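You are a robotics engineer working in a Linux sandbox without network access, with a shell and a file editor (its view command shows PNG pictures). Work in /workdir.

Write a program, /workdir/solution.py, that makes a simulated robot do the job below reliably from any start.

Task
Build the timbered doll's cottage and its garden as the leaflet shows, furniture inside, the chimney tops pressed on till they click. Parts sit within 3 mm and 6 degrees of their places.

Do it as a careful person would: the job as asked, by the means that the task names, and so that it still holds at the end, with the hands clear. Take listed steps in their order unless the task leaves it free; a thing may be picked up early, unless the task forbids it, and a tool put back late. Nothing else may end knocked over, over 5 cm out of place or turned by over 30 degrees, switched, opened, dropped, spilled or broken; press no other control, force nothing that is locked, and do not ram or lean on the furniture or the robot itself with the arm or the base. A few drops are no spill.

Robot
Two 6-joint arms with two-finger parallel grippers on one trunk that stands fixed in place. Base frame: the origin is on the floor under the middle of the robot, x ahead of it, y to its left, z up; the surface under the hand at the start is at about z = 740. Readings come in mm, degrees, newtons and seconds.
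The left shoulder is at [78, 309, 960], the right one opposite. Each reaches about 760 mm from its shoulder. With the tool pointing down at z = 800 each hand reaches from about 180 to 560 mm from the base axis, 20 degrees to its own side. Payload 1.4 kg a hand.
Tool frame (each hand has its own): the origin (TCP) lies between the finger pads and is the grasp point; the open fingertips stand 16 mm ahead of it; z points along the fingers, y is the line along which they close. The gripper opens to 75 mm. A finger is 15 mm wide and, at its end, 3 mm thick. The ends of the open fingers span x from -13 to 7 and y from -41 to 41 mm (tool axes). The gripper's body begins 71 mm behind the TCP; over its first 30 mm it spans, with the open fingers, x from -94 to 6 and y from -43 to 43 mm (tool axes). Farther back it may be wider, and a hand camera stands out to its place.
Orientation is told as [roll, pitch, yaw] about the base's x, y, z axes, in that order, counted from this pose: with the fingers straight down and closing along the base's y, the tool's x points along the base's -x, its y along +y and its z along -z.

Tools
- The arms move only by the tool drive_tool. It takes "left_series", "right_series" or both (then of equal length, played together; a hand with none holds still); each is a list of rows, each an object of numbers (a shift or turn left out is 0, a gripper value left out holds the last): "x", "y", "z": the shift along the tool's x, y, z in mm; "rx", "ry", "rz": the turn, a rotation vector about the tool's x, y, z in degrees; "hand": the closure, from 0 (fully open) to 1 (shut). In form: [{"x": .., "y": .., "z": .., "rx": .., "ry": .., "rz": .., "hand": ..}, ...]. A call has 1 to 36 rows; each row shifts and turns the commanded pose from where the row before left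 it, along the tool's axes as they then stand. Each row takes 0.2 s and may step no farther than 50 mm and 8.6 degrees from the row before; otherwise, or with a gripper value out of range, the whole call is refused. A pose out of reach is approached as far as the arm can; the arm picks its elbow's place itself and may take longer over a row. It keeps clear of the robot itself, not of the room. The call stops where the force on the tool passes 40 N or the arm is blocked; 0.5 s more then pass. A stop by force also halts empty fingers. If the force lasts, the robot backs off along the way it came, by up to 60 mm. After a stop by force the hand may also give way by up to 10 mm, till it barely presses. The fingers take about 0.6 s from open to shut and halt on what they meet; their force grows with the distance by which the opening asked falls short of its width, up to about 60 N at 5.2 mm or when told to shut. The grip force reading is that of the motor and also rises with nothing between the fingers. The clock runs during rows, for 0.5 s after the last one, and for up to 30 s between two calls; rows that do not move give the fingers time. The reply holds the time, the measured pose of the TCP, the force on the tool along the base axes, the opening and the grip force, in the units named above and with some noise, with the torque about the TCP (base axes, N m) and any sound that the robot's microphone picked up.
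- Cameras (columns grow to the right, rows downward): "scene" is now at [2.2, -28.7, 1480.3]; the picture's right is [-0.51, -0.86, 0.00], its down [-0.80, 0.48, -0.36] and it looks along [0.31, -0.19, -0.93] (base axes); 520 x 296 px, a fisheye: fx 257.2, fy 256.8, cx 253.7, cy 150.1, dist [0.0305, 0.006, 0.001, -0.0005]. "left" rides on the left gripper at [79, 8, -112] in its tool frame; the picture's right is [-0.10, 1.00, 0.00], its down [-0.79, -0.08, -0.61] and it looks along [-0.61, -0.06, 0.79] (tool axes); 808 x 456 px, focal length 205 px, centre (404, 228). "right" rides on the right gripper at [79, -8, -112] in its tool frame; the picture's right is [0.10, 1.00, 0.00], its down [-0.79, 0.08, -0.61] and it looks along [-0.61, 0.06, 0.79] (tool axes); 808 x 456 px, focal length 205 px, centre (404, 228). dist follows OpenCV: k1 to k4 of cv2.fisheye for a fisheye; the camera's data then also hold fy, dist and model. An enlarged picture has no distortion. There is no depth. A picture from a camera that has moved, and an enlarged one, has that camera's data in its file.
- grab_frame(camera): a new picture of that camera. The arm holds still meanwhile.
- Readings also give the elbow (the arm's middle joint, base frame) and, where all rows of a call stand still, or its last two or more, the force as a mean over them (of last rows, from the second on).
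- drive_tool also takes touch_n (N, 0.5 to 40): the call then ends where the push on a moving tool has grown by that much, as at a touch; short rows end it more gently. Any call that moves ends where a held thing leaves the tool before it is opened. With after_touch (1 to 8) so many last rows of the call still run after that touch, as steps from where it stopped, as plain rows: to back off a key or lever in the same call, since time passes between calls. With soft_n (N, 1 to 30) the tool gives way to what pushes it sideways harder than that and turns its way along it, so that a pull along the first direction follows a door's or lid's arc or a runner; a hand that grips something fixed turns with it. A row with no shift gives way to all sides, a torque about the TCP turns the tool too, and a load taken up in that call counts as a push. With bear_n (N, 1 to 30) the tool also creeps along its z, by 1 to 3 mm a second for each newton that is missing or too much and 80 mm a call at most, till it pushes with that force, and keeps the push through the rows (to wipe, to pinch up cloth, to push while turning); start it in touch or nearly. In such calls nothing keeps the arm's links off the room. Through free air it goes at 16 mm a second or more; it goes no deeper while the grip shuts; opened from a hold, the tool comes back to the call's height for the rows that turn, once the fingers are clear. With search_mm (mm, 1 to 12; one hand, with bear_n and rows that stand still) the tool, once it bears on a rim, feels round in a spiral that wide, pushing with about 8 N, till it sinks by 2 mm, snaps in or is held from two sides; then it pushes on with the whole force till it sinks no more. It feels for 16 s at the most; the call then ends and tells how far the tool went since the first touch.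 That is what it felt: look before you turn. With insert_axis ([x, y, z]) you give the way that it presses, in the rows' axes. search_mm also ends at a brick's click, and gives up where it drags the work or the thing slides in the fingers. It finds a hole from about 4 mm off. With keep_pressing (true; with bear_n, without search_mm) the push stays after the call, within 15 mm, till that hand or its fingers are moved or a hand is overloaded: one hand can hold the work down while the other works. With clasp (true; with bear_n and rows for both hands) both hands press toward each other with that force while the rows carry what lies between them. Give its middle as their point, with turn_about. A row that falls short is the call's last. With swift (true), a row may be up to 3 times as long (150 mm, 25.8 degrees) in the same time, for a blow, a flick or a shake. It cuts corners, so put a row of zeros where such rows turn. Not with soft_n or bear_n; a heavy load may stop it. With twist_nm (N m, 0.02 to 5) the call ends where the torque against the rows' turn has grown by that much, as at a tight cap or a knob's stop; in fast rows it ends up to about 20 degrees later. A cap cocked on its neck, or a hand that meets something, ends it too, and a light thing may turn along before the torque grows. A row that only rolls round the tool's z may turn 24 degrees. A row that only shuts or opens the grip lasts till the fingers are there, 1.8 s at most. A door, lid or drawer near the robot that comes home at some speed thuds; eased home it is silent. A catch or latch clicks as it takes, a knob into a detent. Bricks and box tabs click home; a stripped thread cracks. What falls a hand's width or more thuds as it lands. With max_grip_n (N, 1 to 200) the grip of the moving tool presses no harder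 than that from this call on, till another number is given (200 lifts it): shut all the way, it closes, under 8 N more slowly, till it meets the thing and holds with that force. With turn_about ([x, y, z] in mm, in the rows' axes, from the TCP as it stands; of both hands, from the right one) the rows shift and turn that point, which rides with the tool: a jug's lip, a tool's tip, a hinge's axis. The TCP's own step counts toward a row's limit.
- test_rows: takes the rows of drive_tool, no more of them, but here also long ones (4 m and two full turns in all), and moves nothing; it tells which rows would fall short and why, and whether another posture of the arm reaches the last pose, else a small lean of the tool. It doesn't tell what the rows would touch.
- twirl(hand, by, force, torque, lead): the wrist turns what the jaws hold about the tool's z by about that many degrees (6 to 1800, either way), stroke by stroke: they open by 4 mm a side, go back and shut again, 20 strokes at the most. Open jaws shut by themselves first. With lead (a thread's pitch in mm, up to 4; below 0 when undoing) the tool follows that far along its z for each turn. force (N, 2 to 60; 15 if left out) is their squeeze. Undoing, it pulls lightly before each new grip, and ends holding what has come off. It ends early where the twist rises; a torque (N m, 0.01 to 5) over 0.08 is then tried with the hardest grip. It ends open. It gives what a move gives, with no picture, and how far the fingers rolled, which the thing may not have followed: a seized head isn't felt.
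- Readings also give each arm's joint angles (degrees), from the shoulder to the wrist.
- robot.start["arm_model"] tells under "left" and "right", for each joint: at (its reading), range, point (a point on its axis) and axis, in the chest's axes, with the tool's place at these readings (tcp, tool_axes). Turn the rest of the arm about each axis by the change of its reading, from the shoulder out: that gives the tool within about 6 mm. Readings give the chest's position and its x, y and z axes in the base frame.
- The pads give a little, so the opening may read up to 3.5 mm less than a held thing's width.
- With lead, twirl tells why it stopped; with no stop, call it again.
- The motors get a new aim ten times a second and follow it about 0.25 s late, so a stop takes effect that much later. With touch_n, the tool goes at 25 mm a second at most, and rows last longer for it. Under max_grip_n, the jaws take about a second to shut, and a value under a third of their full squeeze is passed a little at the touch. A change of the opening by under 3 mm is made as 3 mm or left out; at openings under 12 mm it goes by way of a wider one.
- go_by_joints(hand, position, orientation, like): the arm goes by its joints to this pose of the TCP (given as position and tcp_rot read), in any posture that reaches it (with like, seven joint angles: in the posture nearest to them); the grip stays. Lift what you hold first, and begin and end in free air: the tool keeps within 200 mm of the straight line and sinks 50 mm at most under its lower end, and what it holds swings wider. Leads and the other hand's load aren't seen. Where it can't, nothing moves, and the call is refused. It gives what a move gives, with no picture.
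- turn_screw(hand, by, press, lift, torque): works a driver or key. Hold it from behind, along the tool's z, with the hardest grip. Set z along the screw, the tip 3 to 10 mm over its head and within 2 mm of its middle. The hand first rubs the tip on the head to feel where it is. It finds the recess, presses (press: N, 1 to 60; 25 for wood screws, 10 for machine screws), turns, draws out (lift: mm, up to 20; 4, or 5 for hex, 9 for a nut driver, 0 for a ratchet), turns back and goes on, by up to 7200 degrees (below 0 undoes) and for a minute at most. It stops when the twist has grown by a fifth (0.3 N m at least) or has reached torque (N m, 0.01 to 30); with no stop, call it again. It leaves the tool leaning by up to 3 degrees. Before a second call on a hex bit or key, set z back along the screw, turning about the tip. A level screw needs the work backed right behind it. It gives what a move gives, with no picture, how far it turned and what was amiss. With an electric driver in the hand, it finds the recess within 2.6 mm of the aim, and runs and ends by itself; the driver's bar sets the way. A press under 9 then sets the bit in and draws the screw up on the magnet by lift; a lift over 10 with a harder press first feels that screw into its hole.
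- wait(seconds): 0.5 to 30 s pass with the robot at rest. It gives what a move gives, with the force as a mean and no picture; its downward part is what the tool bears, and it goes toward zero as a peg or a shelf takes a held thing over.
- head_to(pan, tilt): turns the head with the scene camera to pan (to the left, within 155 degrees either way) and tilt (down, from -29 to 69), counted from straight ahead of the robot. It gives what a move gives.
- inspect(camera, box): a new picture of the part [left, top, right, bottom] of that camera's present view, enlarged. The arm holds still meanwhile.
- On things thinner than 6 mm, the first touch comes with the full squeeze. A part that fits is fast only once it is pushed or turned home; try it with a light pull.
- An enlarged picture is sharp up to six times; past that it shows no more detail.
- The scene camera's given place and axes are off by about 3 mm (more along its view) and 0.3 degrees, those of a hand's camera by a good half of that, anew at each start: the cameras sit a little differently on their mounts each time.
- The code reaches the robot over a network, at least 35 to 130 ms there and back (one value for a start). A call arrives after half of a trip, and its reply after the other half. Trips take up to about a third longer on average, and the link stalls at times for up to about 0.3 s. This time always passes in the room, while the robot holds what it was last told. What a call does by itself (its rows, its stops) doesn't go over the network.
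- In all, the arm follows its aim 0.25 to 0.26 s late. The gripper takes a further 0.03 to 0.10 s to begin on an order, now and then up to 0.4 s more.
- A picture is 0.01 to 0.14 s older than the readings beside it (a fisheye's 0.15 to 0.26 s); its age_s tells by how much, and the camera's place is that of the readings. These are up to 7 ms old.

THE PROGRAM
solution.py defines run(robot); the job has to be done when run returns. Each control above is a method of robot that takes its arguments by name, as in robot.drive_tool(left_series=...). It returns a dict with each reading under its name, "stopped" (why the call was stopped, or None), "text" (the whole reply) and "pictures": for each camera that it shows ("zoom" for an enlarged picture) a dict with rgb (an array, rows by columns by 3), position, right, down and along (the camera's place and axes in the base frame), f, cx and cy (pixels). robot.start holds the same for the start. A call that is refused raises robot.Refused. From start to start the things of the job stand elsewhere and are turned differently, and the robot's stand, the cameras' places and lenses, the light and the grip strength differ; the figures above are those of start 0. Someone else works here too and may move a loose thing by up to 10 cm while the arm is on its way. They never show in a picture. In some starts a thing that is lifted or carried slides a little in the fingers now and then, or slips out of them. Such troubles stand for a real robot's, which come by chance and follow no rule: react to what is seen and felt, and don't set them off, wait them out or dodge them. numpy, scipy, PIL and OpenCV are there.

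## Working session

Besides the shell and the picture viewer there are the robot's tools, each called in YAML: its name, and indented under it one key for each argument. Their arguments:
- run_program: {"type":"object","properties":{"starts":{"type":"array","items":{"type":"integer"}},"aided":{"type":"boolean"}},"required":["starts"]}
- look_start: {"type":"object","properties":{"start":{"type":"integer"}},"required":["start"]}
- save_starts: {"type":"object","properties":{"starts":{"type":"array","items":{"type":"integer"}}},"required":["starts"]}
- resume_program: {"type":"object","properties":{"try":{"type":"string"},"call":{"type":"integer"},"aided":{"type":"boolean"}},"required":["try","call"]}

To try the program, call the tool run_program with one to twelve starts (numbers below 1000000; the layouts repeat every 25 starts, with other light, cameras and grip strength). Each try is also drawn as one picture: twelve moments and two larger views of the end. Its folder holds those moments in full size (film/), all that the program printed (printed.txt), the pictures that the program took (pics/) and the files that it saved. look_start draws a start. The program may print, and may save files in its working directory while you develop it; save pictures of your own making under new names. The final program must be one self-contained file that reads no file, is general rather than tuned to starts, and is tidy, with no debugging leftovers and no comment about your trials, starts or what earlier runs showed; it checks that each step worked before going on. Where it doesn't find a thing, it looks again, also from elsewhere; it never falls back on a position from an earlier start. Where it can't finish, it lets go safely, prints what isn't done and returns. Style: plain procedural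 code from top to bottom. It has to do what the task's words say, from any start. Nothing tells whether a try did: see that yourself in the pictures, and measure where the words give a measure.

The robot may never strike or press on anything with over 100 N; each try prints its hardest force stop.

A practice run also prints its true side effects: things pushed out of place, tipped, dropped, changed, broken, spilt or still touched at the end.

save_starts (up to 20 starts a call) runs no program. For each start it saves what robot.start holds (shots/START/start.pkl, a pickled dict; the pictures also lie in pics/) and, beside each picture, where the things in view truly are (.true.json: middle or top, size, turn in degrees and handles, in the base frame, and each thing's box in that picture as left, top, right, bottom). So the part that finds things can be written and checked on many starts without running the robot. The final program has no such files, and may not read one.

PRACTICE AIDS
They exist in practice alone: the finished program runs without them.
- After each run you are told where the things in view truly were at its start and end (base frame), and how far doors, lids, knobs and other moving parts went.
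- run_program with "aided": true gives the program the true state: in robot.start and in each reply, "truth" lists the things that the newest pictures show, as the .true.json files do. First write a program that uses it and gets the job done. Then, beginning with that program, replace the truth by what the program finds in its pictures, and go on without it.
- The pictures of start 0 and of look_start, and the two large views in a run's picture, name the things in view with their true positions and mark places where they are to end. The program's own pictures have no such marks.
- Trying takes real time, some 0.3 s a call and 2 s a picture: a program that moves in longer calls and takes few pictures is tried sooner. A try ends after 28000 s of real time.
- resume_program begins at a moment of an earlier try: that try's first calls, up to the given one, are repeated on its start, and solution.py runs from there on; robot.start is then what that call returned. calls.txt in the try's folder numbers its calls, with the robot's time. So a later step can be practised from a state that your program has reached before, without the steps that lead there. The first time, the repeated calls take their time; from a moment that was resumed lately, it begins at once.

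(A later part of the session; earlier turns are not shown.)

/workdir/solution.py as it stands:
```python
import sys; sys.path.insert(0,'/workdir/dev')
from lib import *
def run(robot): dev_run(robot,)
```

```bash
cd /workdir && cat src/y_run.py src/f_move.py
```

```text
# ---------------------------------------------------------------------------
# The job
# ---------------------------------------------------------------------------

def new_job(robot):
    job = {"robot": robot, "arms": {hand: make_arm(robot.start, hand) for hand in HANDS}, "parts": [], "clicks": 0,
           "dice": np.random.default_rng(0), "eye": np.eye(4), "kit": pose((520, 0, 749))}
    holders = list(HOLDERS)
    for name, goal, depth in STEPS:
        holder = next((holder for holder in holders if holder[0] == name), None)
        job["parts"].append({"kind": name, "goal": goal, "depth": depth, "hand": None, "done": False, "seen at": np.zeros(3),
                             "tried": [], "T": flat_pose(*holders.pop(holders.index(holder))[1:3]) if holder else None})
    for arm, side in zip(job["arms"].values(), (1, -1)):
        arm["kit"] = inverse(job["kit"])
        arm["park"] = solve_joints(arm, pose((200, 420 * side, 980), turn(Z, 30 * side) @ DOWN))[0]
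    return job


def get_bearings(job):
    """Finds the kit, learns the arms' errors and finds the loose parts."""
    for hand, arm in job["arms"].items():
        drive(job, hand, eased(arm, arm["q"], arm["park"], 70))
    find_kit(job)
    for hand in HANDS:
        calibrate_mount(job, hand)
        calibrate_arm(job, hand)
        park(job, hand)
    DEBUG_save(job, "calibrated")


def recover(job):
    """After a mishap: notes what has slipped from the fingers and frees the hands."""
    for hand, arm in job["arms"].items():
        if arm["held"] and not holds(job, arm["held"]):
            note_free(job, arm["held"], None)
        if arm_clearance(arm, surroundings(job, hand), arm["q"], arm["width"], 10, load_of(arm)) < 5:
            lift(job, hand, 15)


def build_in(job, part):
    """Gets one part into its place; tells whether that worked."""
    for _ in range(14):
        try:
            if part["T"] is None and not part["hand"] and not survey(job, [part], part["seen at"]):
                return False
            if part["kind"] == "pot" and not part["end seen"]:
                look_at_end(job, part)
                continue
            leg = next_leg(job, part)
            DEBUG_leg(job, part, leg)
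            if leg is None:
                return False
            {"take": take, "table": set_down, "hand": hand_over, "goal": fit_in}[leg["to"]](job, part, leg)
            if part["done"]:
                return True
        except Mishap as mishap:
            print(f"{part['kind']}: {mishap}")
            DEBUG("   MISHAP", mishap)
            recover(job)
    return False


def build(job):
    survey(job, missing_parts(job), (0, 500))
    DEBUG_save(job, "surveyed")
    for part in job["parts"]:
        if not part["done"]:
            if not build_in(job, part):
                print("Not done:", ", ".join(part["kind"] for part in job["parts"] if not part["done"]))
                if part["hand"] or part["kind"] not in ("pot", "barrel", "tree", "fence"):
                    break
            DEBUG_save(job, part["kind"])
    for hand in HANDS:
        park(job, hand)


def run(robot):
    job = new_job(robot)
    get_bearings(job)
    build(job)


# ---------------------------------------------------------------------------
# Moving
# ---------------------------------------------------------------------------

STIFFNESS = np.array([80, 80, 80, 20, 10, 10.0])  # of the joints, in newton metres per radian
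SHOULDER_FRICTION = np.array([0, 0.7, 0, 0, 0, 0])  # degrees by which that joint trails its command
FULL_OPENING = 75.0
RUN_UP = 18.0  # the way that the joints need to settle into a steady descent


class Mishap(Exception):
    """A step did not go as planned and has to be thought over."""


def note_reply(job, reply):
    for hand, arm in job["arms"].items():
        note_joints(arm, read_joints(arm, reply))
        arm["width"], arm["force"] = reply[hand + "_gripper_width"], np.array(reply[hand + "_force"])
    job["reply"] = reply
    job["clicks"] += "click" in reply["text"].lower()


def drive(job, hand, aims, still=1, opening=None, **options):
    """Takes the commanded pose through the aims, which are poses as the robot reckons them."""
    arm = job["arms"][hand]
    rows = rows_through(arm["aim"], aims) + [{"x": 0.0} for _ in range(still)]
    if opening is not None:
        rows[0]["hand"] = float(np.clip(1 - opening / FULL_OPENING, 0, 1))
    arm["aim"] = aims[-1] if aims else arm["aim"]
    for first in range(0, len(rows), 36):
        note_reply(job, job["robot"].drive_tool(**{hand + "_series": rows[first:first + 36]}, **options))
        DEBUG_call(job, hand, len(rows))
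        if job["reply"]["stopped"]:
            arm["aim"], arm["bias"] = chain(arm, arm["q"])[0], np.zeros(6)
            raise Mishap(f"the {hand} arm was stopped: {job['reply']['stopped']}")


def set_opening(job, hand, opening, **options):
    drive(job, hand, [], opening=opening, **options)


def eased(arm, a, b, pace):
    """Aims from the angles a to b that start and end gently, at most pace millimetres apart."""
    count = int(1.5 * max(np.linalg.norm((b - a) * LEVERS) / pace, np.abs(b - a).max() / 8)) + 1
    return [chain(arm, a + (b - a) * (3 - 2 * s) * s * s)[0] for s in np.arange(1, count + 1) / count]


def travel(job, hand, goal, opening=None):
    """Takes the arm to the angles goal through free air."""
    arm = job["arms"][hand]
    if np.abs(goal - arm["q"]).max() < 2 and opening is None:
        return
    path = plan_path(job, hand, goal)
    if path is None:
        raise Mishap(f"no clear way for the {hand} arm")
    path = [solve_joints(arm, arm["aim"])[0]] + path
    drive(job, hand, [T for a, b in zip(path, path[1:]) for T in eased(arm, a, b, 45 if arm["held"] else 70)], opening=opening)
    # The commanded pose is never told, and drifts from what the rows add up to: the readings draw it back.
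    arm["aim"] = nudged(arm["aim"], 0.25 * twist_between(arm["aim"], chain(arm, arm["q"])[0]))
    arm["bias"] = np.zeros(6)


def park(job, hand):
    travel(job, hand, job["arms"][hand]["park"])


def make_room(job, hand, tool):
    """Parks the other arm, unless it is well out of the way of a hand that goes to tool."""
    arm, around = job["arms"][hand], obstacles(arm_bodies(job["arms"][other_hand(hand)]))
    goal = joints_for(arm, tool)
    passed = [goal - [0, 12, 0, 0, 0, 0]] + [goal + share * (arm["q"] - goal) for share in (0, 0.2, 0.4, 0.6)]
    if any(arm_clearance(arm, around, q, FULL_OPENING, 50, load_of(arm)) < 40 for q in passed):
        park(job, other_hand(hand))


def aim_for(arm, tool, force=(0, 0, 0), heading=1):
    """The aim that holds the tool at a true pose and pushes with force, given how the arm has lately trailed.

    The heading is 1 if the shoulder sinks on the way there and -1 if it rises.
    """
    aim = nudged(chain(arm, joints_for(arm, tool) + heading * SHOULDER_FRICTION)[0], arm["bias"])
    if not np.any(force):
        return aim
    q = solve_joints(arm, aim)[0]
    _, P, A = chain(arm, q)
    torque = np.cross(A, aim[:3, 3] - P) @ force / 1000
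    return chain(arm, q + np.degrees(torque / STIFFNESS))[0]


def aims_through(arm, tools):
    shoulder = np.r_[arm["q"][1], [joints_for(arm, T)[1] for T in tools]]
    headings = np.clip(np.diff(shoulder) / 0.15, -1, 1)
    return [aim_for(arm, T, heading=heading) for T, heading in zip(tools, headings)]


def glide(job, hand, tools, **options):
    """Moves the tool through true poses."""
    drive(job, hand, aims_through(job["arms"][hand], tools), **options)


def line(a, b, step):
    """Poses from a to b, about step millimetres apart."""
    twist = twist_between(a, b)
    count = int(np.linalg.norm(twist[:3]) / step + np.degrees(np.linalg.norm(twist[3:])) / 6) + 1
    return [nudged(a, twist * (k + 1) / count) for k in range(count)]


def approach(job, hand, start, tool, gain=0.6):
    """Goes to start and on to tool at an even pace; learns from how far it ends from there, and returns that twist."""
    arm = job["arms"][hand]
    glide(job, hand, line(tool_of(arm), start, 10) + line(start, tool, 4.6))
    error = twist_between(tool_of(arm), tool)
    arm["bias"] = np.clip(arm["bias"] + gain * np.clip(error, -6, 6), *np.outer((-1, 1), [20] * 3 + [0.1] * 3))
    return error


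def arrive(job, hand, tool, opening=None):
    """Takes the hand through free air to a true pose, coming down on it from above."""
    make_room(job, hand, tool)
    travel(job, hand, joints_for(job["arms"][hand], tool) - [0, 3, 0, 0, 0, 0], opening)
    approach(job, hand, shifted(tool, RUN_UP * Z), tool, 0.9)


def relax(job, hand):
    """Takes the strain off an arm by commanding the pose that it is in."""
    arm = job["arms"][hand]
    drive(job, hand, [chain(arm, arm["q"])[0]], still=0)
```

```bash
cd /workdir && cat src/e_plan.py src/e_route.py
```

```text
# ---------------------------------------------------------------------------
# Planning: clearances, paths and grips
# ---------------------------------------------------------------------------

TRAVEL_ROOM = 14.0  # what a travelling arm keeps clear, as it trails its command
LEVERS = np.radians([700, 700, 480, 300, 230, 170.0])  # millimetres per degree of each joint, at the most


def other_hand(hand):
    return HANDS[1 - HANDS.index(hand)]


def link_poses(T, points, axes):
    ends = [points[1], points[2], points[3], apply(T, WRIST)]
    along = [unit(b - a) for a, b in zip(ends, ends[1:])]
    return [pose(a, np.column_stack([np.cross(axes[2], z), axes[2], z])) for a, z in zip(ends, along)]


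def finger_poses(T, width):
    return [T @ pose((0, side * max(width, 0) / 2, 0)) for side in (-1, 1)]


def arm_bodies(arm, q=None):
    T, P, A, _ = true_chain(arm, arm["q"] if q is None else q, arm["lean"])
    return ([(PALM_MASK, T)] + list(zip(FINGER_MASKS, finger_poses(T, arm["width"])))
            + list(zip(LINK_MASKS, link_poses(T, P, A))))


def part_pose(job, part):
    return tool_of(job["arms"][part["hand"]]) @ part["in hand"] if part["hand"] else part["T"]


def goal_of(job, part):
    """Where a part belongs, given how the part that takes it has come to sit."""
    if part["kind"] not in BEARERS:
        return part["goal"]
    bearer = bearer_of(job, part)
    nominal = min(variants(KINDS[bearer["kind"]], bearer["goal"]), key=lambda T: gap(T, bearer["T"])[1])
    return bearer["T"] @ inverse(nominal) @ part["goal"]


def bearer_of(job, part):
    return next((other for other in job["parts"] if other["kind"] == BEARERS.get(part["kind"])), None)


def part_bodies(job, without=()):
    return [(KINDS[part["kind"]]["shape"], part_pose(job, part)) for part in job["parts"]
            if (part["hand"] or part["T"] is not None) and not any(part is other for other in without)]


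def obstacles(bodies):
    """The planes and bounding boxes of all solids of bodies, in the kit's frame."""
    planes, low, high = [], [], []
    for form, T in bodies:
        planes.append(form["planes"] @ inverse(T))
        middle, half = apply(T, (form["low"] + form["high"]) / 2), (form["high"] - form["low"]) / 2 @ np.abs(T[:3, :3].T)
        low.append(middle - half)
        high.append(middle + half)
    return np.concatenate(planes), np.concatenate(low), np.concatenate(high)


def surroundings(job, hand, without=(), other_arm=True):
    """What an arm and its load have to keep clear of."""
    arm = job["arms"][hand]
    return obstacles(FIXED + [(ROOM, np.eye(4)), (TRUNK, arm["kit"])] + part_bodies(job, [arm["held"], *without])
                     + arm_bodies(job["arms"][other_hand(hand)]) * other_arm)


def clearance(around, points, limit):
    """The least distance from points to the obstacles, up to limit; negative inside of them."""
    planes, low, high = around
    near = np.flatnonzero((low < points.max(0) + limit).all(1) & (high > points.min(0) - limit).all(1))
    apart = 0.0
    for k in range(3):
        apart = apart + np.maximum(np.maximum(low[near, k] - points[:, k, None], points[:, k, None] - high[near, k]), 0) ** 2
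    i, j = np.nonzero(apart < limit ** 2)
    if not len(i):
        return limit
    distance = (np.einsum("ijk,ik->ij", planes[near[j], :, :3], points[i]) + planes[near[j], :, 3]).max(1)
    return min(limit, np.where(apart[i, j] > 0, np.maximum(distance, np.sqrt(apart[i, j])), distance).min())


def finger_points(T, width):
    points = FINGER_SKIN + [0, width / 2, 0]
    return apply(T, np.r_[points, points * [1, -1, 1]])


def arm_clearance(arm, around, q, width, limit, load=None):
    """How clear the arm is at the angles q; its palm and links are given some room of their own."""
    T, P, A, _ = true_chain(arm, q, np.zeros(6))
    least = clearance(around, finger_points(T, width), limit)
    if load is not None:
        least = clearance(around, apply(T, load), max(least, 0.1)) if least > 0 else least
    for points in [apply(T, PALM_SKIN)] + [apply(L, link) for L, link in zip(link_poses(T, P, A), LINK_SKINS)]:
        if least > 0:
            least = min(least, clearance(around, points, least + 5) - 5)
    return least


def load_of(arm):
    part = arm["held"]
    return apply(part["in hand"], KINDS[part["kind"]]["skin"]) if part else None


def way_is_clear(room_at, a, b):
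    """Walks from the angles a to b in steps that the clearance found allows."""
    length, done = np.linalg.norm((b - a) * LEVERS) + 1e-6, 0.0
    while done < 1:
        room = room_at(a + (b - a) * done)
        if room < 0:
            return False
        done += (room + 7) / length
    return True


def plan_path(job, hand, goal):
    """Joint angles to pass on the way to goal, or None."""
    arm, around = job["arms"][hand], surroundings(job, hand)
    start, load = arm["q"], load_of(arm)
    ends = [min(TRAVEL_ROOM, arm_clearance(arm, around, q, arm["width"], TRAVEL_ROOM, load) - 1) for q in (start, goal)]

    def room_at(q):
        needed = min(end + 0.25 * np.linalg.norm((q - at) * LEVERS) for end, at in zip(ends, (start, goal)))
        return arm_clearance(arm, around, q, arm["width"], 36, load) - min(needed, TRAVEL_ROOM)

    if ends[1] < 0:
        return None
    if way_is_clear(room_at, start, goal):
        return [goal]
    low, high = arm["range"][:, 0] + 8, arm["range"][:, 1] - 8
    low[2], low[4], high[4] = STRAIGHT_ELBOW + 8, 20, 160
    trees = [[(start, [])], [(goal, [])]]
    for attempt in range(400):
        mine, theirs = trees[attempt % 2], trees[1 - attempt % 2]
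        q, trail = mine[job["dice"].integers(len(mine))]
        lift = np.array([0, -1.0, 0.3, 0.7, 0, 0]) * job["dice"].uniform(4, 30)
        new = np.clip(q + lift + job["dice"].normal(0, min(2 + attempt / 4, 22), 6), low, high)
        if room_at(new) < 0 or not way_is_clear(room_at, q, new):
            continue
        mine.append((new, trail + [q]))
        for there, rest in sorted(theirs, key=lambda node: np.linalg.norm((node[0] - new) * LEVERS))[:2]:
            if way_is_clear(room_at, new, there):
                path = trail + [q, new, there] + rest[::-1]
                return (path[::-1] if attempt % 2 else path)[1:]
    return None


# ---------------------------------------------------------------------------
# Grips, and routes from where a part is to where it belongs
# ---------------------------------------------------------------------------

GROUND_CORNER, GROUND_SIZE = np.array([-400, -650]), np.array([600, 1300])  # of the height map, in cells of 1 mm
MARGINS, MARGIN_COSTS = (1, 2, 4, 7), np.array([np.inf, 3.0, 1.2, 0.4, 0.0])
LEANS = (0, -3, 3, -6, 6, -9, 9, -12, 12, -15, 15, -18, 18)  # of the pads, where the arm cannot reach otherwise
BACK_OFF, STAND_OFF = 35.0, 65.0  # how far a hand waits from a part that lies, and from one in the other hand
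TABLE_COST, HANDOVER_COST = 6.0, 8.0


def backed(tool, distance):
    return tool @ pose(-distance * Z)


def ground_under(bodies, ground):
    """A height map with bodies added."""
    ground = ground.copy()
    for form, T in bodies:
        corners = apply(T, form["points"])[:, :2] - GROUND_CORNER
        (x0, y0), (x1, y1) = np.clip([corners.min(0), corners.max(0) + 1], 0, GROUND_SIZE).astype(int)
        spots = np.mgrid[x0:x1, y0:y1, :1].reshape(3, -1).T + np.r_[GROUND_CORNER + 0.5, 0]
        tops = 1e5 * (1 - cast([(form, T)], 1e5 * Z, spots - 1e5 * Z)[0])
        ground[x0:x1, y0:y1] = np.maximum(ground[x0:x1, y0:y1], tops.reshape(x1 - x0, y1 - y0))
    return ground


def ground_of(job, without=()):
    if "ground" not in job:
        job["ground"] = ground_under(FIXED + [(LEAFLET, np.eye(4))], np.full(GROUND_SIZE, TABLE_Z, np.float32))
        job["ground"][:max(0, int(job["arms"]["left"]["kit"][0, 3] + PLATFORM[0] - GROUND_CORNER[0]))] = PLATFORM[1]
    return ground_under(part_bodies(job, list(without) + [part for part in job["parts"] if part["hand"]]), job["ground"])


def cells_of(points):
    """Where points lie in a flattened height map."""
    x, y = (np.clip(points[..., k] - GROUND_CORNER[k], 0, GROUND_SIZE[k] - 1).astype(np.int32) for k in (0, 1))
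    return x * np.int32(GROUND_SIZE[1]) + y


def widened(ground):
    """The height map grown by each of the margins."""
    return [cv2.dilate(ground, cv2.getStructuringElement(cv2.MORPH_ELLIPSE, (2 * r + 1, 2 * r + 1))).ravel() + 0.7 * r - 0.4
            for r in MARGINS]


def spread_out(poses, points):
    """Points, alike or each pose's own, as all the poses place them."""
    poses = poses.astype(np.float32)
    return points.astype(np.float32) @ np.swapaxes(poses[..., :3, :3], -1, -2) + poses[..., None, :3, 3]


def hand_distance(points, width, slack):
    """How far points in the tool's frame are from a hand that closes to width from slack a side wider."""
    x, y, z = points[..., 0], np.abs(points[..., 1]) - width / 2, points[..., 2]
    heights, rears, thicks = np.array(FINGER)[::-1].T
    finger = np.maximum.reduce([z - 16, x - FINGER_FRONT, 0.7 * (np.interp(z, heights, rears) - x),
                                y - slack - np.interp(z, heights, thicks), 5 * (0.9 - y)])
    palm = np.maximum.reduce([z + 56, np.abs(points[..., 1]) - 50, -102 - x, x - 108, np.minimum(x - 12, z + 96)])
    return np.minimum(finger, palm)


def grips_of(kind):
    """All ways to take a kind of part: the tool's poses in its frame, the widths, the costs and the pads' middles."""
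    if "grips" in kind:
        return kind["grips"]
    planes, grips, dice = kind["shape"]["planes"], [], np.random.default_rng(0)
    heights, rears, _ = np.array(FINGER)[::-1].T
    for rank, (axis, bounds) in enumerate(kind["faces"]):
        normal, extent = np.eye(3)[axis], np.ptp(bounds, axis=1)
        width, narrow = extent[axis], np.delete(extent, axis).min() < 14
        ticks = [[b.mean()] if k == axis else np.arange(b[0] + 0.75, b[1], 1.5) for k, b in enumerate(bounds)]
        face = np.stack(np.meshgrid(*ticks), -1).reshape(-1, 3)
        for side in (1, -1):
            surface = face + side * normal * (width / 2 - 0.2)
            face = face[(surface @ planes[..., :3].transpose(0, 2, 1) + planes[:, None, :, 3]).max(2).min(0) < 0.8]
        pitch = np.clip(extent / 8, 3, 12)
        spots = np.unique(np.round((face - bounds.mean(1)) / pitch), axis=0) * pitch + bounds.mean(1)
        for angle in range(0, 360, 10) if kind["turns"] or axis < 2 else (0,):
            for side in (1, -1):
                z = turn(normal, angle) @ np.roll(normal, 1)
                R = np.column_stack([np.cross(side * normal, z), side * normal, z])
                tips = np.concatenate([spots - ahead * z for ahead in ((9, 12, 14.5) if narrow else (9,))])
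                x, _, depth = np.moveaxis((face - tips[:, None]) @ R, -1, 0)
                inset = np.minimum.reduce([16 - depth, depth + 17, FINGER_FRONT - x, 0.7 * (x - np.interp(depth, heights, rears))])
                weight = np.clip(inset / 4, 0, 1)
                keep = (weight.sum(1) > 1) & (depth.min(1) > -45)
                weight, tips, swallowed = weight[keep], tips[keep], -depth[keep].min(1)
                area = weight.sum(1)
                pad = weight @ face / area[:, None]
                span = weight @ (face ** 2).sum(1) / area - (pad ** 2).sum(1)
                cost = (12 / (span + 1) + 8 / (area + 1) + np.linalg.norm((pad - kind["middle"])[:, :2], axis=1) / 18
                        + np.maximum(0, swallowed - 5) / 40)
                G = np.tile(pose(R=R), (len(tips), 1, 1))
                G[:, :3, 3] = tips
                room = hand_distance((kind["skin"] - tips[:, None]) @ R, width, 6).min(1, initial=9)
                cost = cost + np.clip((3 - room) / 1.5, 0, None) ** 2
                keep = np.flatnonzero((room > 0.9) & (cost < 14))
                keep = keep[np.argsort(cost[keep] + dice.random(len(keep)))[:7 if z[2] > 0.2 else 12 if rank else 45]]
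                grips.append((G[keep], np.full(len(keep), width), cost[keep], pad[keep]))
    kind["grips"] = dict(zip(("G", "width", "cost", "pad"), (np.concatenate(column) for column in zip(*grips))))
    return kind["grips"]


def variants(kind, T):
    """The poses that put a part where T does."""
    return np.array([T @ flat_pose(0, 0, 0, angle) for angle in kind["turns"] or range(0, 360, 15)])


def leaned(tools, pads, degrees):
    """Tool poses turned about the pads, so that the line they close along is out of level."""
    R = Rotation.from_rotvec(unit(np.cross(tools[:, :3, 1], Z)) * np.radians(degrees)).as_matrix()
    tools = tools.copy()
    tools[:, :3, :3], tools[:, :3, 3] = R @ tools[:, :3, :3], pads + np.einsum("ijk,ik->ij", R, tools[:, :3, 3] - pads)
    return tools


def reach_costs(arm, tools, rise):
    """What speaks against tool poses for the arm itself, which also has to rise and back off from them."""
    cost = np.full(len(tools), np.inf)
    k = np.flatnonzero((tools[:, 2, 2] < 0.2) & (np.abs(tools[:, 2, 1]) < 0.55) & ((tools[:, 2] @ HAND_CORNERS.T).min(1) > TABLE_Z))
    cost[k] = (np.arccos(np.clip(-tools[k, 2, 2], -1, 1)) / 0.9) ** 2 + 4 * tools[k, 2, 1] ** 2
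    for before, after in ((0, 0), (rise, 0), (0, -BACK_OFF)):
        cost[k] += rough_joints(arm, pose(before * Z) @ tools[k] @ pose(after * Z))[1] / 3
        k = k[np.isfinite(cost[k])]
    return cost


def room_costs(tools, widths, grounds):
    """What speaks against tool poses in a height map's surroundings."""
    level = np.zeros(len(tools), int)
    k = np.arange(len(tools))
    for points, least in ((PALM_SWEEP, len(MARGINS)), (FINGER_SWEEP, 1)):
        local = points if least > 1 else points + np.sign(points[:, 1:2]) * widths[k, None, None] / 2 * Y
        placed = spread_out(tools[k], local)
        cells, level[:] = cells_of(placed), 0
        level[k] = least - 1 + sum((placed[..., 2] > ground[cells]).all(1) for ground in grounds[least - 1:])
        k = np.flatnonzero(level >= least)
    return MARGIN_COSTS[level]


def stances(arm, grips, poses, rise, grounds=None, leans=(0,)):
    """For each grip the least cost of holding a part at one of the poses, which pose that is, and the lean."""
    tools = (poses[None] @ grips["G"][:, None]).reshape(-1, 4, 4)
    pads = spread_out(poses, grips["pad"]).transpose(1, 0, 2).reshape(-1, 3)
    widths, cost, lean = np.repeat(grips["width"], len(poses)), np.full(len(tools), np.inf), np.zeros(len(tools))
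    for degrees in leans:
        k = np.flatnonzero(np.isinf(cost) & (tools[:, 2, 2] < 0.2) & (np.abs(tools[:, 2, 1]) < (0.1 if degrees else 1)))
        if len(k):
            tried = leaned(tools[k], pads[k], degrees)
            cost[k], lean[k] = reach_costs(arm, tried, rise) + (degrees != 0) * (2 + (degrees / 8) ** 2), degrees
            tools[k] = np.where(np.isfinite(cost[k])[:, None, None], tried, tools[k])
    if grounds is not None:
        k = np.flatnonzero(np.isfinite(cost))
        for some in np.array_split(k, len(k) // 500 + 1):
            cost[some] += room_costs(tools[some], widths[some], grounds)
    which = cost.reshape(-1, len(poses)).argmin(1)
    best = np.arange(len(which)) * len(poses) + which
    return {"cost": cost[best], "T": poses[which], "lean": lean[best], "tool": tools[best]}


def goal_stances(job, part, arm, grips, grounds):
    """Stances at a part's goal. A panel may be let go part way down its grooves, or leaning in their mouths."""
    kind, depth, best = KINDS[part["kind"]], part["depth"], None
    ways = [(depth, LEANS[:1], 0), (25, LEANS[:1], 1.5), (8, LEANS[1:], 1.5)][:3 if depth > 25 else 1]
    for sunk, leans, extra in ways:
        if best is None or (best["cost"] + grips["cost"]).min() > extra + 2:
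            way = stances(arm, grips, variants(kind, shifted(goal_of(job, part), (depth - sunk) * Z)), sunk + 16, grounds, leans)
            way.update(cost=way["cost"] + extra + bad_luck(part, arm["hand"], way["tool"]), sunk=np.full(len(way["cost"]), sunk))
            if best is not None:
                kept = best["cost"] <= way["cost"]
                for name in way:
                    way[name][kept] = best[name][kept]
            best = way
    return best


def resting_places(job, kind, ground, rests):
    """Free places on the mat or beside it where a part can be put down in one of the rests."""
    dice, count = job["dice"], 2500
    middle = (job["arms"]["left"]["kit"] @ [380, 0, 0, 1])[:2]
    spots = dice.uniform((MAT_BOX[0], -520), (MAT_BOX[1], 520), (count, 2))
    on_mat = ground.ravel()[cells_of(spots)] > TABLE_Z / 2
    poses = np.array([flat_pose(*spot, TABLE_Z * (not high), dice.uniform(0, 360)) @ rests[dice.integers(len(rests))]
                      for spot, high in zip(spots, on_mat)])
    cells = cells_of(spread_out(poses, kind["skin"][::1 + len(kind["skin"]) // 300]))
    room = np.where(on_mat, *(cv2.distanceTransform(np.uint8(np.abs(ground - level) < 0.5), cv2.DIST_L2, 3).ravel()[cells].min(1)
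                              for level in (0, TABLE_Z)))
    order = np.argsort(np.linalg.norm(spots - middle, axis=1) / 12 - np.minimum(room, 30) + dice.uniform(0, 12, count))
    return poses[order[room[order] > 6][:70]]


def handover_costs(kind, grips):
    """For each pair of grips, what speaks against two hands having them at once, and the part's turn between them."""
    turns = np.array([flat_pose(0, 0, 0, angle) for angle in kind["turns"] or (0, 90, 180, 270)])
    between = np.linalg.inv(grips["G"])[:, None, None] @ turns[None, None] @ grips["G"][None, :, None]
    room = np.full(between.shape[:3], -1.0)
    a, b, c = np.nonzero(between[..., 2, 2] < 0.5)
    for some in np.array_split(np.arange(len(a)), len(a) // 2000 + 1):
        points = HAND_OUTLINE + np.sign(HAND_OUTLINE[:, 1:2]) * (grips["width"][b[some], None, None] / 2) * Y
        room[a[some], b[some], c[some]] = hand_distance(spread_out(between[a[some], b[some], c[some]], points),
                                                        grips["width"][a[some], None], 6).min(1)
    room = np.minimum(room, room.transpose(1, 0, 2)[..., -np.arange(len(turns))])
    cost = np.where(room > 3, np.clip((9 - room) / 4, 0, None) ** 2, np.inf)
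    return cost.min(2), turns[cost.argmin(2)]


def meeting_pose(job, giver, given, taken, width):
    """A pose in the air at which a part can pass from one grip to another that is so wide, or None."""
    arms = job["arms"][giver], job["arms"][other_hand(giver)]
    poses = np.tile(np.eye(4), (4000, 1, 1))
    poses[:, :3, :3] = Rotation.from_quat(job["dice"].normal(size=(len(poses), 4))).as_matrix()
    poses[:, :3, 3] = apply(arms[0]["kit"], job["dice"].uniform((330, -120, 930), (480, 120, 1050), (len(poses), 3)))
    cost = sum(rough_joints(arm, poses @ backed(G, back))[1] / 2 + (poses @ G)[:, 2, 2] / 2
               for arm, G in zip(arms, (given, taken)) for back in (0, STAND_OFF))
    arounds = [surroundings(job, arm["hand"], other_arm=False) for arm in arms]
    for k in np.argsort(cost)[:25]:
        if np.isfinite(cost[k]):
            q = [joints_for(arm, poses[k] @ G) for arm, G in zip(arms, (given, taken))]
            giving, waiting = arm_bodies(arms[0], q[0]), joints_for(arms[1], poses[k] @ backed(taken, STAND_OFF))
            if (all(arm_clearance(arm, around, angles, 30, 30) >= 25 for arm, around, angles in zip(arms, arounds, q))
                    and arm_clearance(arms[1], obstacles(giving[3:]), q[1], 30, 20) >= 15
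                    and arm_clearance(arms[1], arounds[1], waiting, width + 12, 20) >= 15
                    and arm_clearance(arms[1], obstacles(giving), waiting, width + 12, 20) >= 8):
                return poses[k]
    return None


def some_of(grips, k):
    return {name: column[k] for name, column in grips.items()}


def held_grip(part):
    return {"G": inverse(part["in hand"])[None], "width": np.array([part["width"]]), "cost": np.zeros(1), "pad": part["pad"][None]}


def rise_at(part, T):
    """How far a part at T has to be lifted to be well free."""
    return 12 + (part["depth"] if gap(T, part["goal"])[0] < part["depth"] + 5 else 13)


def arm_fits(job, part, hand, tool):
    """Whether the arm's links are clear with its tool there, and the robot will let its hand so near to itself."""
    arm = job["arms"][hand]
    q = joints_for(arm, tool)
    T, P, A, _ = true_chain(arm, q, np.zeros(6))
    around = surroundings(job, hand, [part], other_arm=False)
    return (all(clearance(around, apply(L, link), 15) > 12 for L, link in zip(link_poses(T, P, A), LINK_SKINS))
            and clearance(obstacles([(TRUNK, np.eye(4))]), finger_points(chain(arm, q)[0], FULL_OPENING), 25) > 20)


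def bad_luck(part, hand, tools):
    """What speaks against tool poses that are like those which have been tried before."""
    cost = np.zeros(len(tools))
    for tried_hand, tried in part["tried"]:
        unlike = np.linalg.norm(tools[:, :3, 3] - tried[:3, 3], axis=1) / 15 + np.linalg.norm(tools[:, :3, :3] - tried[:3, :3], axis=(1, 2))
        cost += 1.5 * np.clip(1 - unlike, 0, 1) * (tried_hand == hand)
    return cost


def next_leg(job, part):
    """The best next thing to do with a part: to "take" it, or else to bring it to the "goal", "table" or other "hand"."""
    kind, arms = KINDS[part["kind"]], [job["arms"][hand] for hand in HANDS]
    ground = ground_of(job, [part])
    grounds, grips = widened(ground), grips_of(kind)

    def at_goal(grips):
        return [goal_stances(job, part, arm, grips, grounds) for arm in arms]

    if part["hand"]:
        held = held_grip(part)
        ends = at_goal(held)
        h = HANDS.index(part["hand"])
        if ends[h]["cost"][0] < part["expected"] + 2 and arm_fits(job, part, HANDS[h], ends[h]["tool"][0]):
            return dict(some_of(ends[h], 0), to="goal")
        grips = {name: np.concatenate([held[name], grips[name]]) for name in grips}
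        start = np.full((2, len(grips["G"])), np.inf)
        start[h, 0] = 0
    else:
        picks = [stances(arm, grips, variants(kind, part["T"]), rise_at(part, part["T"]), grounds, LEANS) for arm in arms]
        start = np.array([pick["cost"] + bad_luck(part, hand, pick["tool"]) for hand, pick in zip(HANDS, picks)]) + grips["cost"]
    ends = at_goal(grips)
    end = np.array([stance["cost"] for stance in ends])
    places, table, pair, few = [], np.zeros((0,) + end.shape), np.zeros((0, 0)), np.zeros(0, int)
    if (start + end).min() > start.min() + (end + grips["cost"]).min() + TABLE_COST or np.isinf(start + end).all():
        noise = job["dice"].exponential(1.5, end.shape[1])
        ranked = [np.argsort(cost + noise)[:np.isfinite(cost).sum()] for cost in [*start, *(end + grips["cost"])]]
        many, few = (np.unique(np.concatenate([order[:count] for order in ranked])) for count in (200, 45))
        rests = [rest for rest in rests_of(kind, 0.25) if rest[2, 3] + kind["middle"] @ rest[2, :3] > 4]
        places = resting_places(job, kind, ground, rests) if rests else []
        table = np.full((len(places),) + end.shape, np.inf)
        for m, place in enumerate(places):
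            for h, arm in enumerate(arms):
                table[m, h, many] = stances(arm, some_of(grips, many), variants(kind, place)[::1 + 2 * (not kind["turns"])], 40)["cost"]
        pair, pair_turns = handover_costs(kind, some_of(grips, few))
    checked = {}
    for _ in range(150):
        to_go = end
        for _ in range(2):
            onward = to_go + grips["cost"]
            by_table = table + (table + onward).min((1, 2), keepdims=True) + TABLE_COST
            by_hand = np.full(end.shape + (len(few),), np.inf)
            by_hand[:, few] = pair + onward[::-1, None, few] + HANDOVER_COST
            options = np.array([end, by_table.min(0, initial=np.inf), by_hand.min(2, initial=np.inf)])
            to_go = options.min(0)
        h, g = np.unravel_index((start + to_go).argmin(), end.shape)
        if np.isinf(start[h, g] + to_go[h, g]):
            break
        way = options[:, h, g].argmin()
        if way == 0:
            leg = dict(some_of(ends[h], g), to="goal")
            if not arm_fits(job, part, HANDS[h], leg["tool"]):
                end[h, g] = np.inf
                continue
        elif way == 1:
            m = by_table[:, h, g].argmin()
            if m not in checked:
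                checked[m] = [stances(arm, some_of(grips, many), variants(kind, places[m]), 40, grounds) for arm in arms]
                table[m][:, many] = [stance["cost"] for stance in checked[m]]
                continue
            leg = dict(some_of(checked[m][h], np.searchsorted(many, g)), to="table")
            if not arm_fits(job, part, HANDS[h], leg["tool"]):
                table[m, h, g] = np.inf
                continue
        else:
            a, b = np.searchsorted(few, g), by_hand[h, g].argmin()
            leg = dict(some_of(grips, few[b]), to="hand", turn=pair_turns[a, b], expected=end[1 - h, few[b]])
            leg["T"] = meeting_pose(job, HANDS[h], grips["G"][g], leg["turn"] @ leg["G"], leg["width"])
            if leg["T"] is None:
                pair[a, b] = np.inf
                continue
        if part["hand"]:
            return leg
        if arm_fits(job, part, HANDS[h], picks[h]["tool"][g]):
            return {**some_of(picks[h], g), **some_of(grips, g), "to": "take", "hand": HANDS[h], "then": leg,
                    "total": start[h, g] + to_go[h, g], "expected": end[h, g] if way == 0 else -np.inf}
        start[h, g] = np.inf
    return None
```

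```bash
cd /workdir && cat src/d_arm.py src/g_look.py; cat dev/go.sh; cat dev/harness.py 2>/dev/null | head -150; ls dev
```

```text
# ---------------------------------------------------------------------------
# Arms: kinematics, and learning how the true hand differs from its readings
# ---------------------------------------------------------------------------

HANDS = ("left", "right")
JOINTS = [0, 1, 3, 4, 5, 6]
STRAIGHT_ELBOW = 31.0  # nearer to straight, the joints' friction reads as a great force
# Unknowns of an arm: shift and tilt of its foot, and per joint its offset, sag and backlash,
# and the shift and turn of its camera on the mount.
FOOT, OFFSET, SAG, BACKLASH, MOUNT = (slice(k, k + 6) for k in range(0, 30, 6))
ARM_DOUBT = np.r_[[12.0] * 3, [0.012] * 3, [2.0] * 6, 0.01, 0.15, 0.15, 0.5, 0.5, 0.01,
                  0.12, 0.04, 0.04, 0.04, 0.1, 0.1, [1.7] * 3, [0.003] * 3]
MODEL_NOISE = spread(0.3, 0.07)


def read_pose(reply, hand):
    R = Rotation.from_euler("xyz", reply[hand + "_tcp_rot"], degrees=True).as_matrix()
    return pose(reply[hand + "_position"], R @ DOWN)


def make_arm(start, hand):
    model = start["arm_model"][hand]
    chest = np.array([0.0, 0.0, np.round(start["chest position"][2])])
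    u, _, vt = np.linalg.svd(np.array(model["tool_axes"]).T)
    arm = {"hand": hand, "at": np.array(model["at"])[JOINTS], "range": np.array(model["range"])[JOINTS],
           "points": np.array(model["point"])[JOINTS] + chest, "axes": unit(np.array(model["axis"])[JOINTS]),
           "tool": pose(model["tcp"] + chest, u @ vt)}
    arm.update(q=arm["at"].copy(), aim=arm["tool"], lean=np.zeros(6), kit=np.eye(4), held=None,
               width=start[hand + "_gripper_width"], errors=np.zeros(30), doubt=np.diag(ARM_DOUBT ** 2),
               mount=inverse(arm["tool"]) @ camera_pose(start["pictures"][hand]), bias=np.zeros(6), looked=np.zeros(6),
               lens=dict(make_view(start["pictures"][hand], None), image=None))
    square = np.array([0, 0, 90, 90, 90, 0.0])
    arm["tool"], arm["points"], arm["axes"] = chain(arm, square)
    arm["at"] = square
    return arm


def chain(arm, q):
    """The tool's pose and the joints' points and axes at the angles q, as the robot reckons them."""
    R, t = np.eye(3), np.zeros(3)
    points, axes = np.zeros((6, 3)), np.zeros((6, 3))
    for i, angle in enumerate(np.radians(q - arm["at"])):
        points[i], axes[i] = R @ arm["points"][i] + t, R @ arm["axes"][i]
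        R = R @ rodrigues(arm["axes"][i] * angle)
        t = points[i] - R @ arm["points"][i]
    return pose(t, R) @ arm["tool"], points, axes


def jacobian(point, points, axes):
    """The twist at a point per degree of each joint."""
    return np.radians(np.vstack([np.cross(axes, point - points).T, axes.T]))


def solve_joints(arm, T):
    """Joint angles for reckoned tool poses, elbow up, and how far the poses lie out of reach."""
    P, A = arm["points"], arm["axes"]
    whole = T @ inverse(arm["tool"])
    R = whole[..., :3, :3]
    wrist = R @ [P[5, 0], P[5, 1], P[4, 2]] + whole[..., :3, 3] - P[0]
    azimuth = np.arctan2(wrist[..., 1], wrist[..., 0])
    c, s = np.cos(azimuth)[..., None], np.sin(azimuth)[..., None]
    radial, across = c * R[..., 0, :] + s * R[..., 1, :], c * R[..., 1, :] - s * R[..., 0, :]
    pitch, swing = np.arctan2(radial[..., 2], R[..., 2, 2]), -np.arcsin(np.clip(across[..., 2], -1, 1))
    roll = np.arctan2(across[..., 0], across[..., 1])
    drop = P[3, 2] - P[4, 2]
    out = np.hypot(wrist[..., 0], wrist[..., 1]) + P[0, 0] + drop * np.sin(pitch) - P[1, 0]
    up = wrist[..., 2] + P[0, 2] + drop * np.cos(pitch) - P[1, 2]
    upper, fore = np.linalg.norm(P[2] - P[1]), np.linalg.norm(P[3] - P[2])
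    span = np.hypot(out, up)
    bend = np.arccos(np.clip((span ** 2 - upper ** 2 - fore ** 2) / (2 * upper * fore), -1, 1))
    shoulder = np.arctan2(out, up) - np.arctan2(fore * np.sin(bend), upper + fore * np.cos(bend))
    elbow = bend - np.arctan2(P[3, 0] - P[2, 0], P[3, 2] - P[2, 2])
    change = [azimuth * A[0, 2], shoulder, elbow, pitch - shoulder - elbow, swing * A[4, 0], roll * A[5, 2]]
    return arm["at"] + np.degrees(np.stack(change, -1)), span - upper - fore


def foot_of(arm, errors):
    return arm["kit"] @ turned(pose(errors[FOOT][:3]), rodrigues(errors[FOOT][3:]), arm["points"][0])


def true_chain(arm, q, lean, errors=None):
    """The tool's true pose in the kit's frame, with the joints' points, axes and loads."""
    errors = arm["errors"] if errors is None else errors
    T, P, A = chain(arm, q)
    weights = ((1, 12, P[1:3].mean(0)), (2, 10, P[2:4].mean(0)), (3, 6, P[4]), (5, 8, P[5] + 40 * T[:3, 2]))
    load = sum(newtons / 1000 * (np.cross(centre - P, -Z) * A).sum(1) * (np.arange(6) <= link)
               for link, newtons, centre in weights)
    T, P, A = chain(arm, q + errors[OFFSET] + errors[SAG] * load - errors[BACKLASH] * lean)
    foot = foot_of(arm, errors)
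    return foot @ T, apply(foot, P), A @ foot[:3, :3].T, load


def mount_of(arm, errors=None):
    return nudged(arm["mount"], (arm["errors"] if errors is None else errors)[MOUNT])


def camera_model(arm, q, errors):
    """The hand camera's true pose, and its derivative by the arm's unknowns."""
    T, P, A, load = true_chain(arm, q, arm["lean"], errors)
    camera = T @ mount_of(arm, errors)
    J = jacobian(camera[:3, 3], P, A)
    K, R, O = arm["kit"][:3, :3], T[:3, :3], np.zeros((3, 3))
    foot = np.block([[K, np.cross(K.T, camera[:3, 3] - P[0]).T], [O, K]])
    return camera, np.hstack([foot, J, J * load, -J * arm["lean"], np.block([[R, O], [O, R]])])


def learn_arm(arm, camera, cov, trusted):
    """A Kalman step: the camera was seen to be there. A surprise from a trusted view shakes the belief in the foot."""
    q, errors = arm["q"], arm["errors"]
    expected, H = camera_model(arm, q, errors)
    miss = twist_between(expected, camera)
    if trusted and miss @ np.linalg.solve(H @ arm["doubt"] @ H.T + cov, miss) > 25:
        arm["doubt"][:3, :3] += np.outer(miss[:3], miss[:3])
    for _ in range(3):
        expected, H = camera_model(arm, q, errors)
        gain = arm["doubt"] @ H.T @ np.linalg.inv(H @ arm["doubt"] @ H.T + cov)
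        errors = arm["errors"] + gain @ (twist_between(expected, camera) + H @ (errors - arm["errors"]))
    arm["errors"], arm["doubt"] = errors, arm["doubt"] - gain @ H @ arm["doubt"]


def rough_joints(arm, goals):
    """The readings at which the tool is near true poses, and a cost that is infinite out of reach."""
    q, beyond = solve_joints(arm, inverse(foot_of(arm, arm["errors"])) @ goals)
    q = q - arm["errors"][OFFSET]
    room = np.minimum(q - arm["range"][:, 0], arm["range"][:, 1] - q)
    room[..., 2] = np.minimum(room[..., 2], q[..., 2] - STRAIGHT_ELBOW)
    room[..., 4] -= 4
    cost = (np.clip(1 - (room - 6) / 16, 0, None) ** 2).sum(-1)
    return q, np.where((room.min(-1) > 6) & (beyond < 0), cost, np.inf)


def joints_for(arm, goal):
    """The readings at which the tool truly is at goal."""
    q = rough_joints(arm, goal)[0]
    return q - arm["errors"][SAG] * true_chain(arm, q, np.zeros(6))[3]


def tool_of(arm):
    return true_chain(arm, arm["q"], arm["lean"])[0]


def note_joints(arm, q):
    arm["lean"] = np.clip(arm["lean"] + np.where(np.abs(q - arm["q"]) > 0.04, q - arm["q"], 0) / 0.15, -1, 1)
    arm["q"] = q


def read_joints(arm, reply):
    """The joint angles that best agree with all readings of a reply."""
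    q = np.array(reply[arm["hand"] + "_joint angles"])[JOINTS]
    T, P, A = chain(arm, q)
    weight = np.r_[[1 / 0.12] * 3, [1 / 0.0012] * 3]
    J = np.vstack([jacobian(T[:3, 3], P, A) * weight[:, None], np.eye(6) / 0.05])
    miss = np.r_[twist_between(T, read_pose(reply, arm["hand"])) * weight, np.zeros(6)]
    return q + np.linalg.lstsq(J, miss, rcond=None)[0]


def rows_through(start, poses):
    """Rows of drive_tool that take the commanded pose from start through the poses."""
    rows = []
    for goal in poses:
        distance, angle = gap(start, goal)
        count = int(max(distance / 48, angle / 8.4)) + 1
        twist = twist_between(start, goal) / count
        for _ in range(count):
            local = np.r_[twist[:3] @ start[:3, :3], np.degrees(twist[3:] @ start[:3, :3])]
            rows.append(dict(zip(("x", "y", "z", "rx", "ry", "rz"), local.tolist())))
            start = nudged(start, twist)
    return rows


# ---------------------------------------------------------------------------
# Looking
# ---------------------------------------------------------------------------

UNSEEN = [(shape([block(TABLE_FRONT, 80, -500, 500, 0, 85, MASK)], 999), np.eye(4))]  # where parts not yet found may be


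def scenery(job, without=()):
    """All that is known to be there; the fixed bodies come first."""
    return FIXED + part_bodies(job, without) + [body for arm in job["arms"].values() for body in arm_bodies(arm)]


def set_gain(view, bodies):
    """Estimates the picture's brightness and colour cast from the known bodies in it."""
    pixels = np.mgrid[5:view["size"][0]:18, 5:view["size"][1]:18].reshape(2, -1).T.astype(float)
    depth, colour, normal = cast(bodies, view["T"][:3, 3], rays(view, pixels))
    known = np.isfinite(depth) & (colour[:, 0] > 0)
    if known.sum() > 20:
        view["gain"] = np.median(sample(view, pixels[known]) / lit(colour, normal[:, 2:])[known], axis=0).clip(0.15, 4)


def zoom_box(pixels, size, least):
    """A box of the picture around pixels, shaped like least and no smaller."""
    pixels = np.clip(pixels, 0, size)
    half = np.minimum(np.array(least) / 2 * max(1.0, (np.ptp(pixels, axis=0) / least).max()), size / 2)
    middle = np.clip((pixels.min(0) + pixels.max(0)) / 2, half, size - half)
    return [int(v) for v in np.r_[middle - half, middle + half]]


def hand_picture(job, hand, points=None):
    """A view from a hand's camera, enlarged around points if there are any, as the arm's model places it."""
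    arm = job["arms"][hand]
    T = camera_model(arm, arm["q"], arm["errors"])[0]
    if points is None:
        return make_view(job["robot"].grab_frame(camera=hand)["pictures"][hand], T)
    wide = dict(arm["lens"], T=T)
    box = zoom_box(project(wide, points)[0], wide["size"], wide["size"] / 6)
    return make_view(job["robot"].inspect(camera=hand, box=box)["pictures"]["zoom"], T)


def look(job, hand, points=None):
    """Takes a view with a hand's camera and places it by the fixed things in it, which teaches the arm's model.

    From a new place, a whole view goes before an enlarged one.
    """
    arm, whole = job["arms"][hand], points is None
    if whole:
        arm["looked"] = arm["q"]
    elif np.linalg.norm((arm["q"] - arm["looked"]) * LEVERS) > 70:
        look(job, hand)
    view, bodies = hand_picture(job, hand, points), scenery(job)
    H = camera_model(arm, arm["q"], arm["errors"])[1]
    cov = H @ arm["doubt"] @ H.T + MODEL_NOISE
    set_gain(view, bodies)
    blur = view["f"] * (np.sqrt(np.trace(cov[:3, :3])) / 250 + np.sqrt(np.trace(cov[3:, 3:])))
    fits = []
    for search in (int(min(40, 2 * blur)) if blur > 5 else 0, 30)[:1 + whole]:
        if not fits or fits[0][2] < 0.68:
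            fits.append(fit([view], bodies, range(len(FIXED)), view["T"], cov + spread(3, 1), True, (8, 5, 3, 2)[not search:], search))
    T, sure, view["found"] = max(fits, key=lambda result: result[2])
    DEBUG_look(hand, view, T, sure)
    if view["found"] > 0.55:
        learn_arm(arm, T, sure + MODEL_NOISE, whole and view["found"] > 0.68)
        expected = camera_model(arm, arm["q"], arm["errors"])[0]
        view["T"] = nudged(T, sure @ np.linalg.solve(sure + H @ arm["doubt"] @ H.T + MODEL_NOISE, twist_between(T, expected)))
        set_gain(view, bodies)
    return view


def fisheye_pixels(picture, points):
    local = apply(inverse(camera_pose(picture)), points)
    radius = np.hypot(local[..., 0], local[..., 1]) + 1e-9
    angle = np.arctan2(radius, local[..., 2])
    bent = angle * (1 + sum(k * angle ** (2 * n + 2) for n, k in enumerate(picture["dist"])))
    return [picture["cx"], picture["cy"]] + local[..., :2] * (bent / radius)[..., None] * [picture["f"], picture["fy"]]


def scene_picture(job, points):
    """An enlarged view of points from the head's camera."""
    wide = job["overview"]
    pixels = fisheye_pixels(wide, apply(job["kit"] @ inverse(job["eye"]), points))
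    box = zoom_box(pixels, np.array(np.shape(wide["rgb"])[1::-1]), (86, 86))
    picture = job["robot"].inspect(camera="scene", box=box)["pictures"]["zoom"]
    view = make_view(picture, job["eye"] @ inverse(job["kit"]) @ camera_pose(picture))
    set_gain(view, scenery(job))
    return view


def box_corners(low, high):
    return np.array([(x, y, z) for x in (low[0], high[0]) for y in (low[1], high[1]) for z in (low[2], high[2])], float)


def find_kit(job):
    """Finds the lawn, and by it the kit's frame."""
    robot = job["robot"]
    note_reply(job, robot.head_to(pan=0, tilt=60))
    job["overview"] = wide = robot.grab_frame(camera="scene")["pictures"]["scene"]
    grid = np.stack(np.meshgrid(np.arange(150, 900, 3.0), np.arange(-500, 500, 3.0), [762.0], indexing="ij"), -1)[:, :, 0]
    plan = cv2.remap(np.asarray(wide["rgb"], np.float32), fisheye_pixels(wide, grid).astype(np.float32), None, cv2.INTER_LINEAR)
    green = np.log(plan[..., 1] + 10) - np.log(plan[..., [0, 2]] + 10).mean(-1)
    lawn = (green > np.median(green) + 0.2).astype(np.float32)
    score = 2 * cv2.boxFilter(lawn, -1, (83, 57), normalize=False) - cv2.boxFilter(lawn, -1, (95, 69), normalize=False)
    job["kit"] = pose(grid[np.unravel_index(score.argmax(), score.shape)] + [28, 0, -LAWN_Z])
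    view = scene_picture(job, box_corners((-200, -180, 0), (70, 180, 70)))
    T, _, found = fit([view], FIXED, range(len(FIXED)), view["T"], spread(15, 1.5), True, (8, 5, 3, 2), 20)
    job["kit"] = job["kit"] @ view["T"] @ inverse(T)
    for arm in job["arms"].values():
        arm["kit"] = inverse(job["kit"])
    return found > 0.5


def view_candidates(arm, target):
    """Tool poses from which the hand's camera sees target above its fingers, and the camera's places."""
    azimuth, elevation, distance, roll = (a.ravel() for a in np.meshgrid(
        np.arange(0, 360, 15), (25, 40, 55, 70, 85), (170, 230, 300, 380), np.arange(0, 360, 30)))
    frames = Rotation.from_euler("ZYZ", np.c_[azimuth, 90 + elevation, roll], degrees=True).as_matrix()
    places = target - frames[:, :, 2] * distance[:, None]
    tools = []
    for raised in (-14, -30):
        cameras = np.tile(np.eye(4), (len(frames), 1, 1))
        cameras[:, :3, :3], cameras[:, :3, 3] = frames @ turn(X, raised), places
        tools.append(cameras @ inverse(mount_of(arm)))
    return np.concatenate(tools), np.tile(places, (2, 1))


def go_to_view(job, hand, points, dislike, keep_off=()):
    """Takes a hand to where its camera sees points; dislike rates directions from them. Tells whether it could."""
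    arm, target = job["arms"][hand], points.mean(0)
    tools, places = view_candidates(arm, target)
    q, cost = rough_joints(arm, tools)
    away = np.linalg.norm(places - target, axis=1)
    cost = cost + dislike(unit(places - target)) + (away / 300) ** 2 + np.linalg.norm((q - arm["q"]) * LEVERS, axis=1) / 900
    cost[(tools[:, 2, 3] < 40) | (away < 1.3 * np.ptp(points, axis=0).max())] = np.inf
    around = tuple(np.concatenate(pair) for pair in zip(surroundings(job, hand), obstacles(FIXED[:1] + list(keep_off))))
    others = FIXED + part_bodies(job) + arm_bodies(job["arms"][other_hand(hand)]) + [(TRUNK, arm["kit"])]
    options = []
    for k in np.argsort(cost)[:400]:
        if cost[k] == np.inf or options and cost[k] > min(options)[0] or len(options) > 40:
            break
        if arm_clearance(arm, around, q[k], arm["width"], 30, load_of(arm)) >= 25:
            hidden = (1 - cast(others, places[k], points - places[k])[0]) * away[k] > 3
            options.append((cost[k] + 5 * hidden.mean(), k))
    for _, k in sorted(options)[:3]:
        if plan_path(job, hand, q[k]) is not None:
            travel(job, hand, q[k])
            return True
    return False


def from_direction(direction):
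    return lambda directions: 8 * (1 - directions @ unit(direction))


def calibrate_mount(job, hand):
    """Finds how the camera sits on the hand, from the open fingers in its picture."""
    arm = job["arms"][hand]
    fingers = list(zip(FINGER_SHAPES, finger_poses(np.eye(4), arm["width"])))
    view = hand_picture(job, hand, apply(tool_of(arm), box_corners((-10, -50, -25), (10, 50, 22))))
    view["T"] = arm["mount"]
    T, _, found = fit([view], fingers + [(PALM_MASK, np.eye(4))], (0, 1), arm["mount"], spread(2, 0.02), True, (12, 8, 5, 3), 20)
    if found > 0.4:
        arm["mount"] = T
        arm["doubt"][MOUNT, MOUNT] = spread(0.3, 0.17)


def calibrate_arm(job, hand):
    """Looks at the cottage's base from several sides, till the arm's model foretells what is seen."""
    side = 1 if hand == "left" else -1
    base = box_corners((-110, -125, LAWN_Z), (55, 125, LAWN_Z + 5))
    for direction in ((-0.5, 0.3, 1), (-1, 0.2, 0.8), (-0.3, 1, 0.8), (-0.7, -0.3, 1), (-0.7, 0.7, 0.6), (0, 0.3, 1)):
        if go_to_view(job, hand, base, from_direction(np.multiply(direction, (1, side, 1))), UNSEEN):
            look(job, hand, base)
#!/bin/bash
# go.sh "python kwargs for dev_run"
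cat > /workdir/solution.py <<X
import sys; sys.path.insert(0,'/workdir/dev')
from lib import *
def run(robot): dev_run(robot,$1)
X
D.pkl
OFF.pkl
P.pkl
Pf.pkl
V5d.pkl
__pycache__
batch.py
build.py
case.py
debug.py
ed.py
exp.py
explore.py
f1.py
f2.py
f3.py
f4.py
f5.py
f6.py
f7.py
fitmodel.py
go.sh
kin.py
lib.py
looks.py
mini.py
mont.py
plot.py
pmodel.py
refit.py
show.py
t.py
t2.py
world.py
x1.py
x2.py
```

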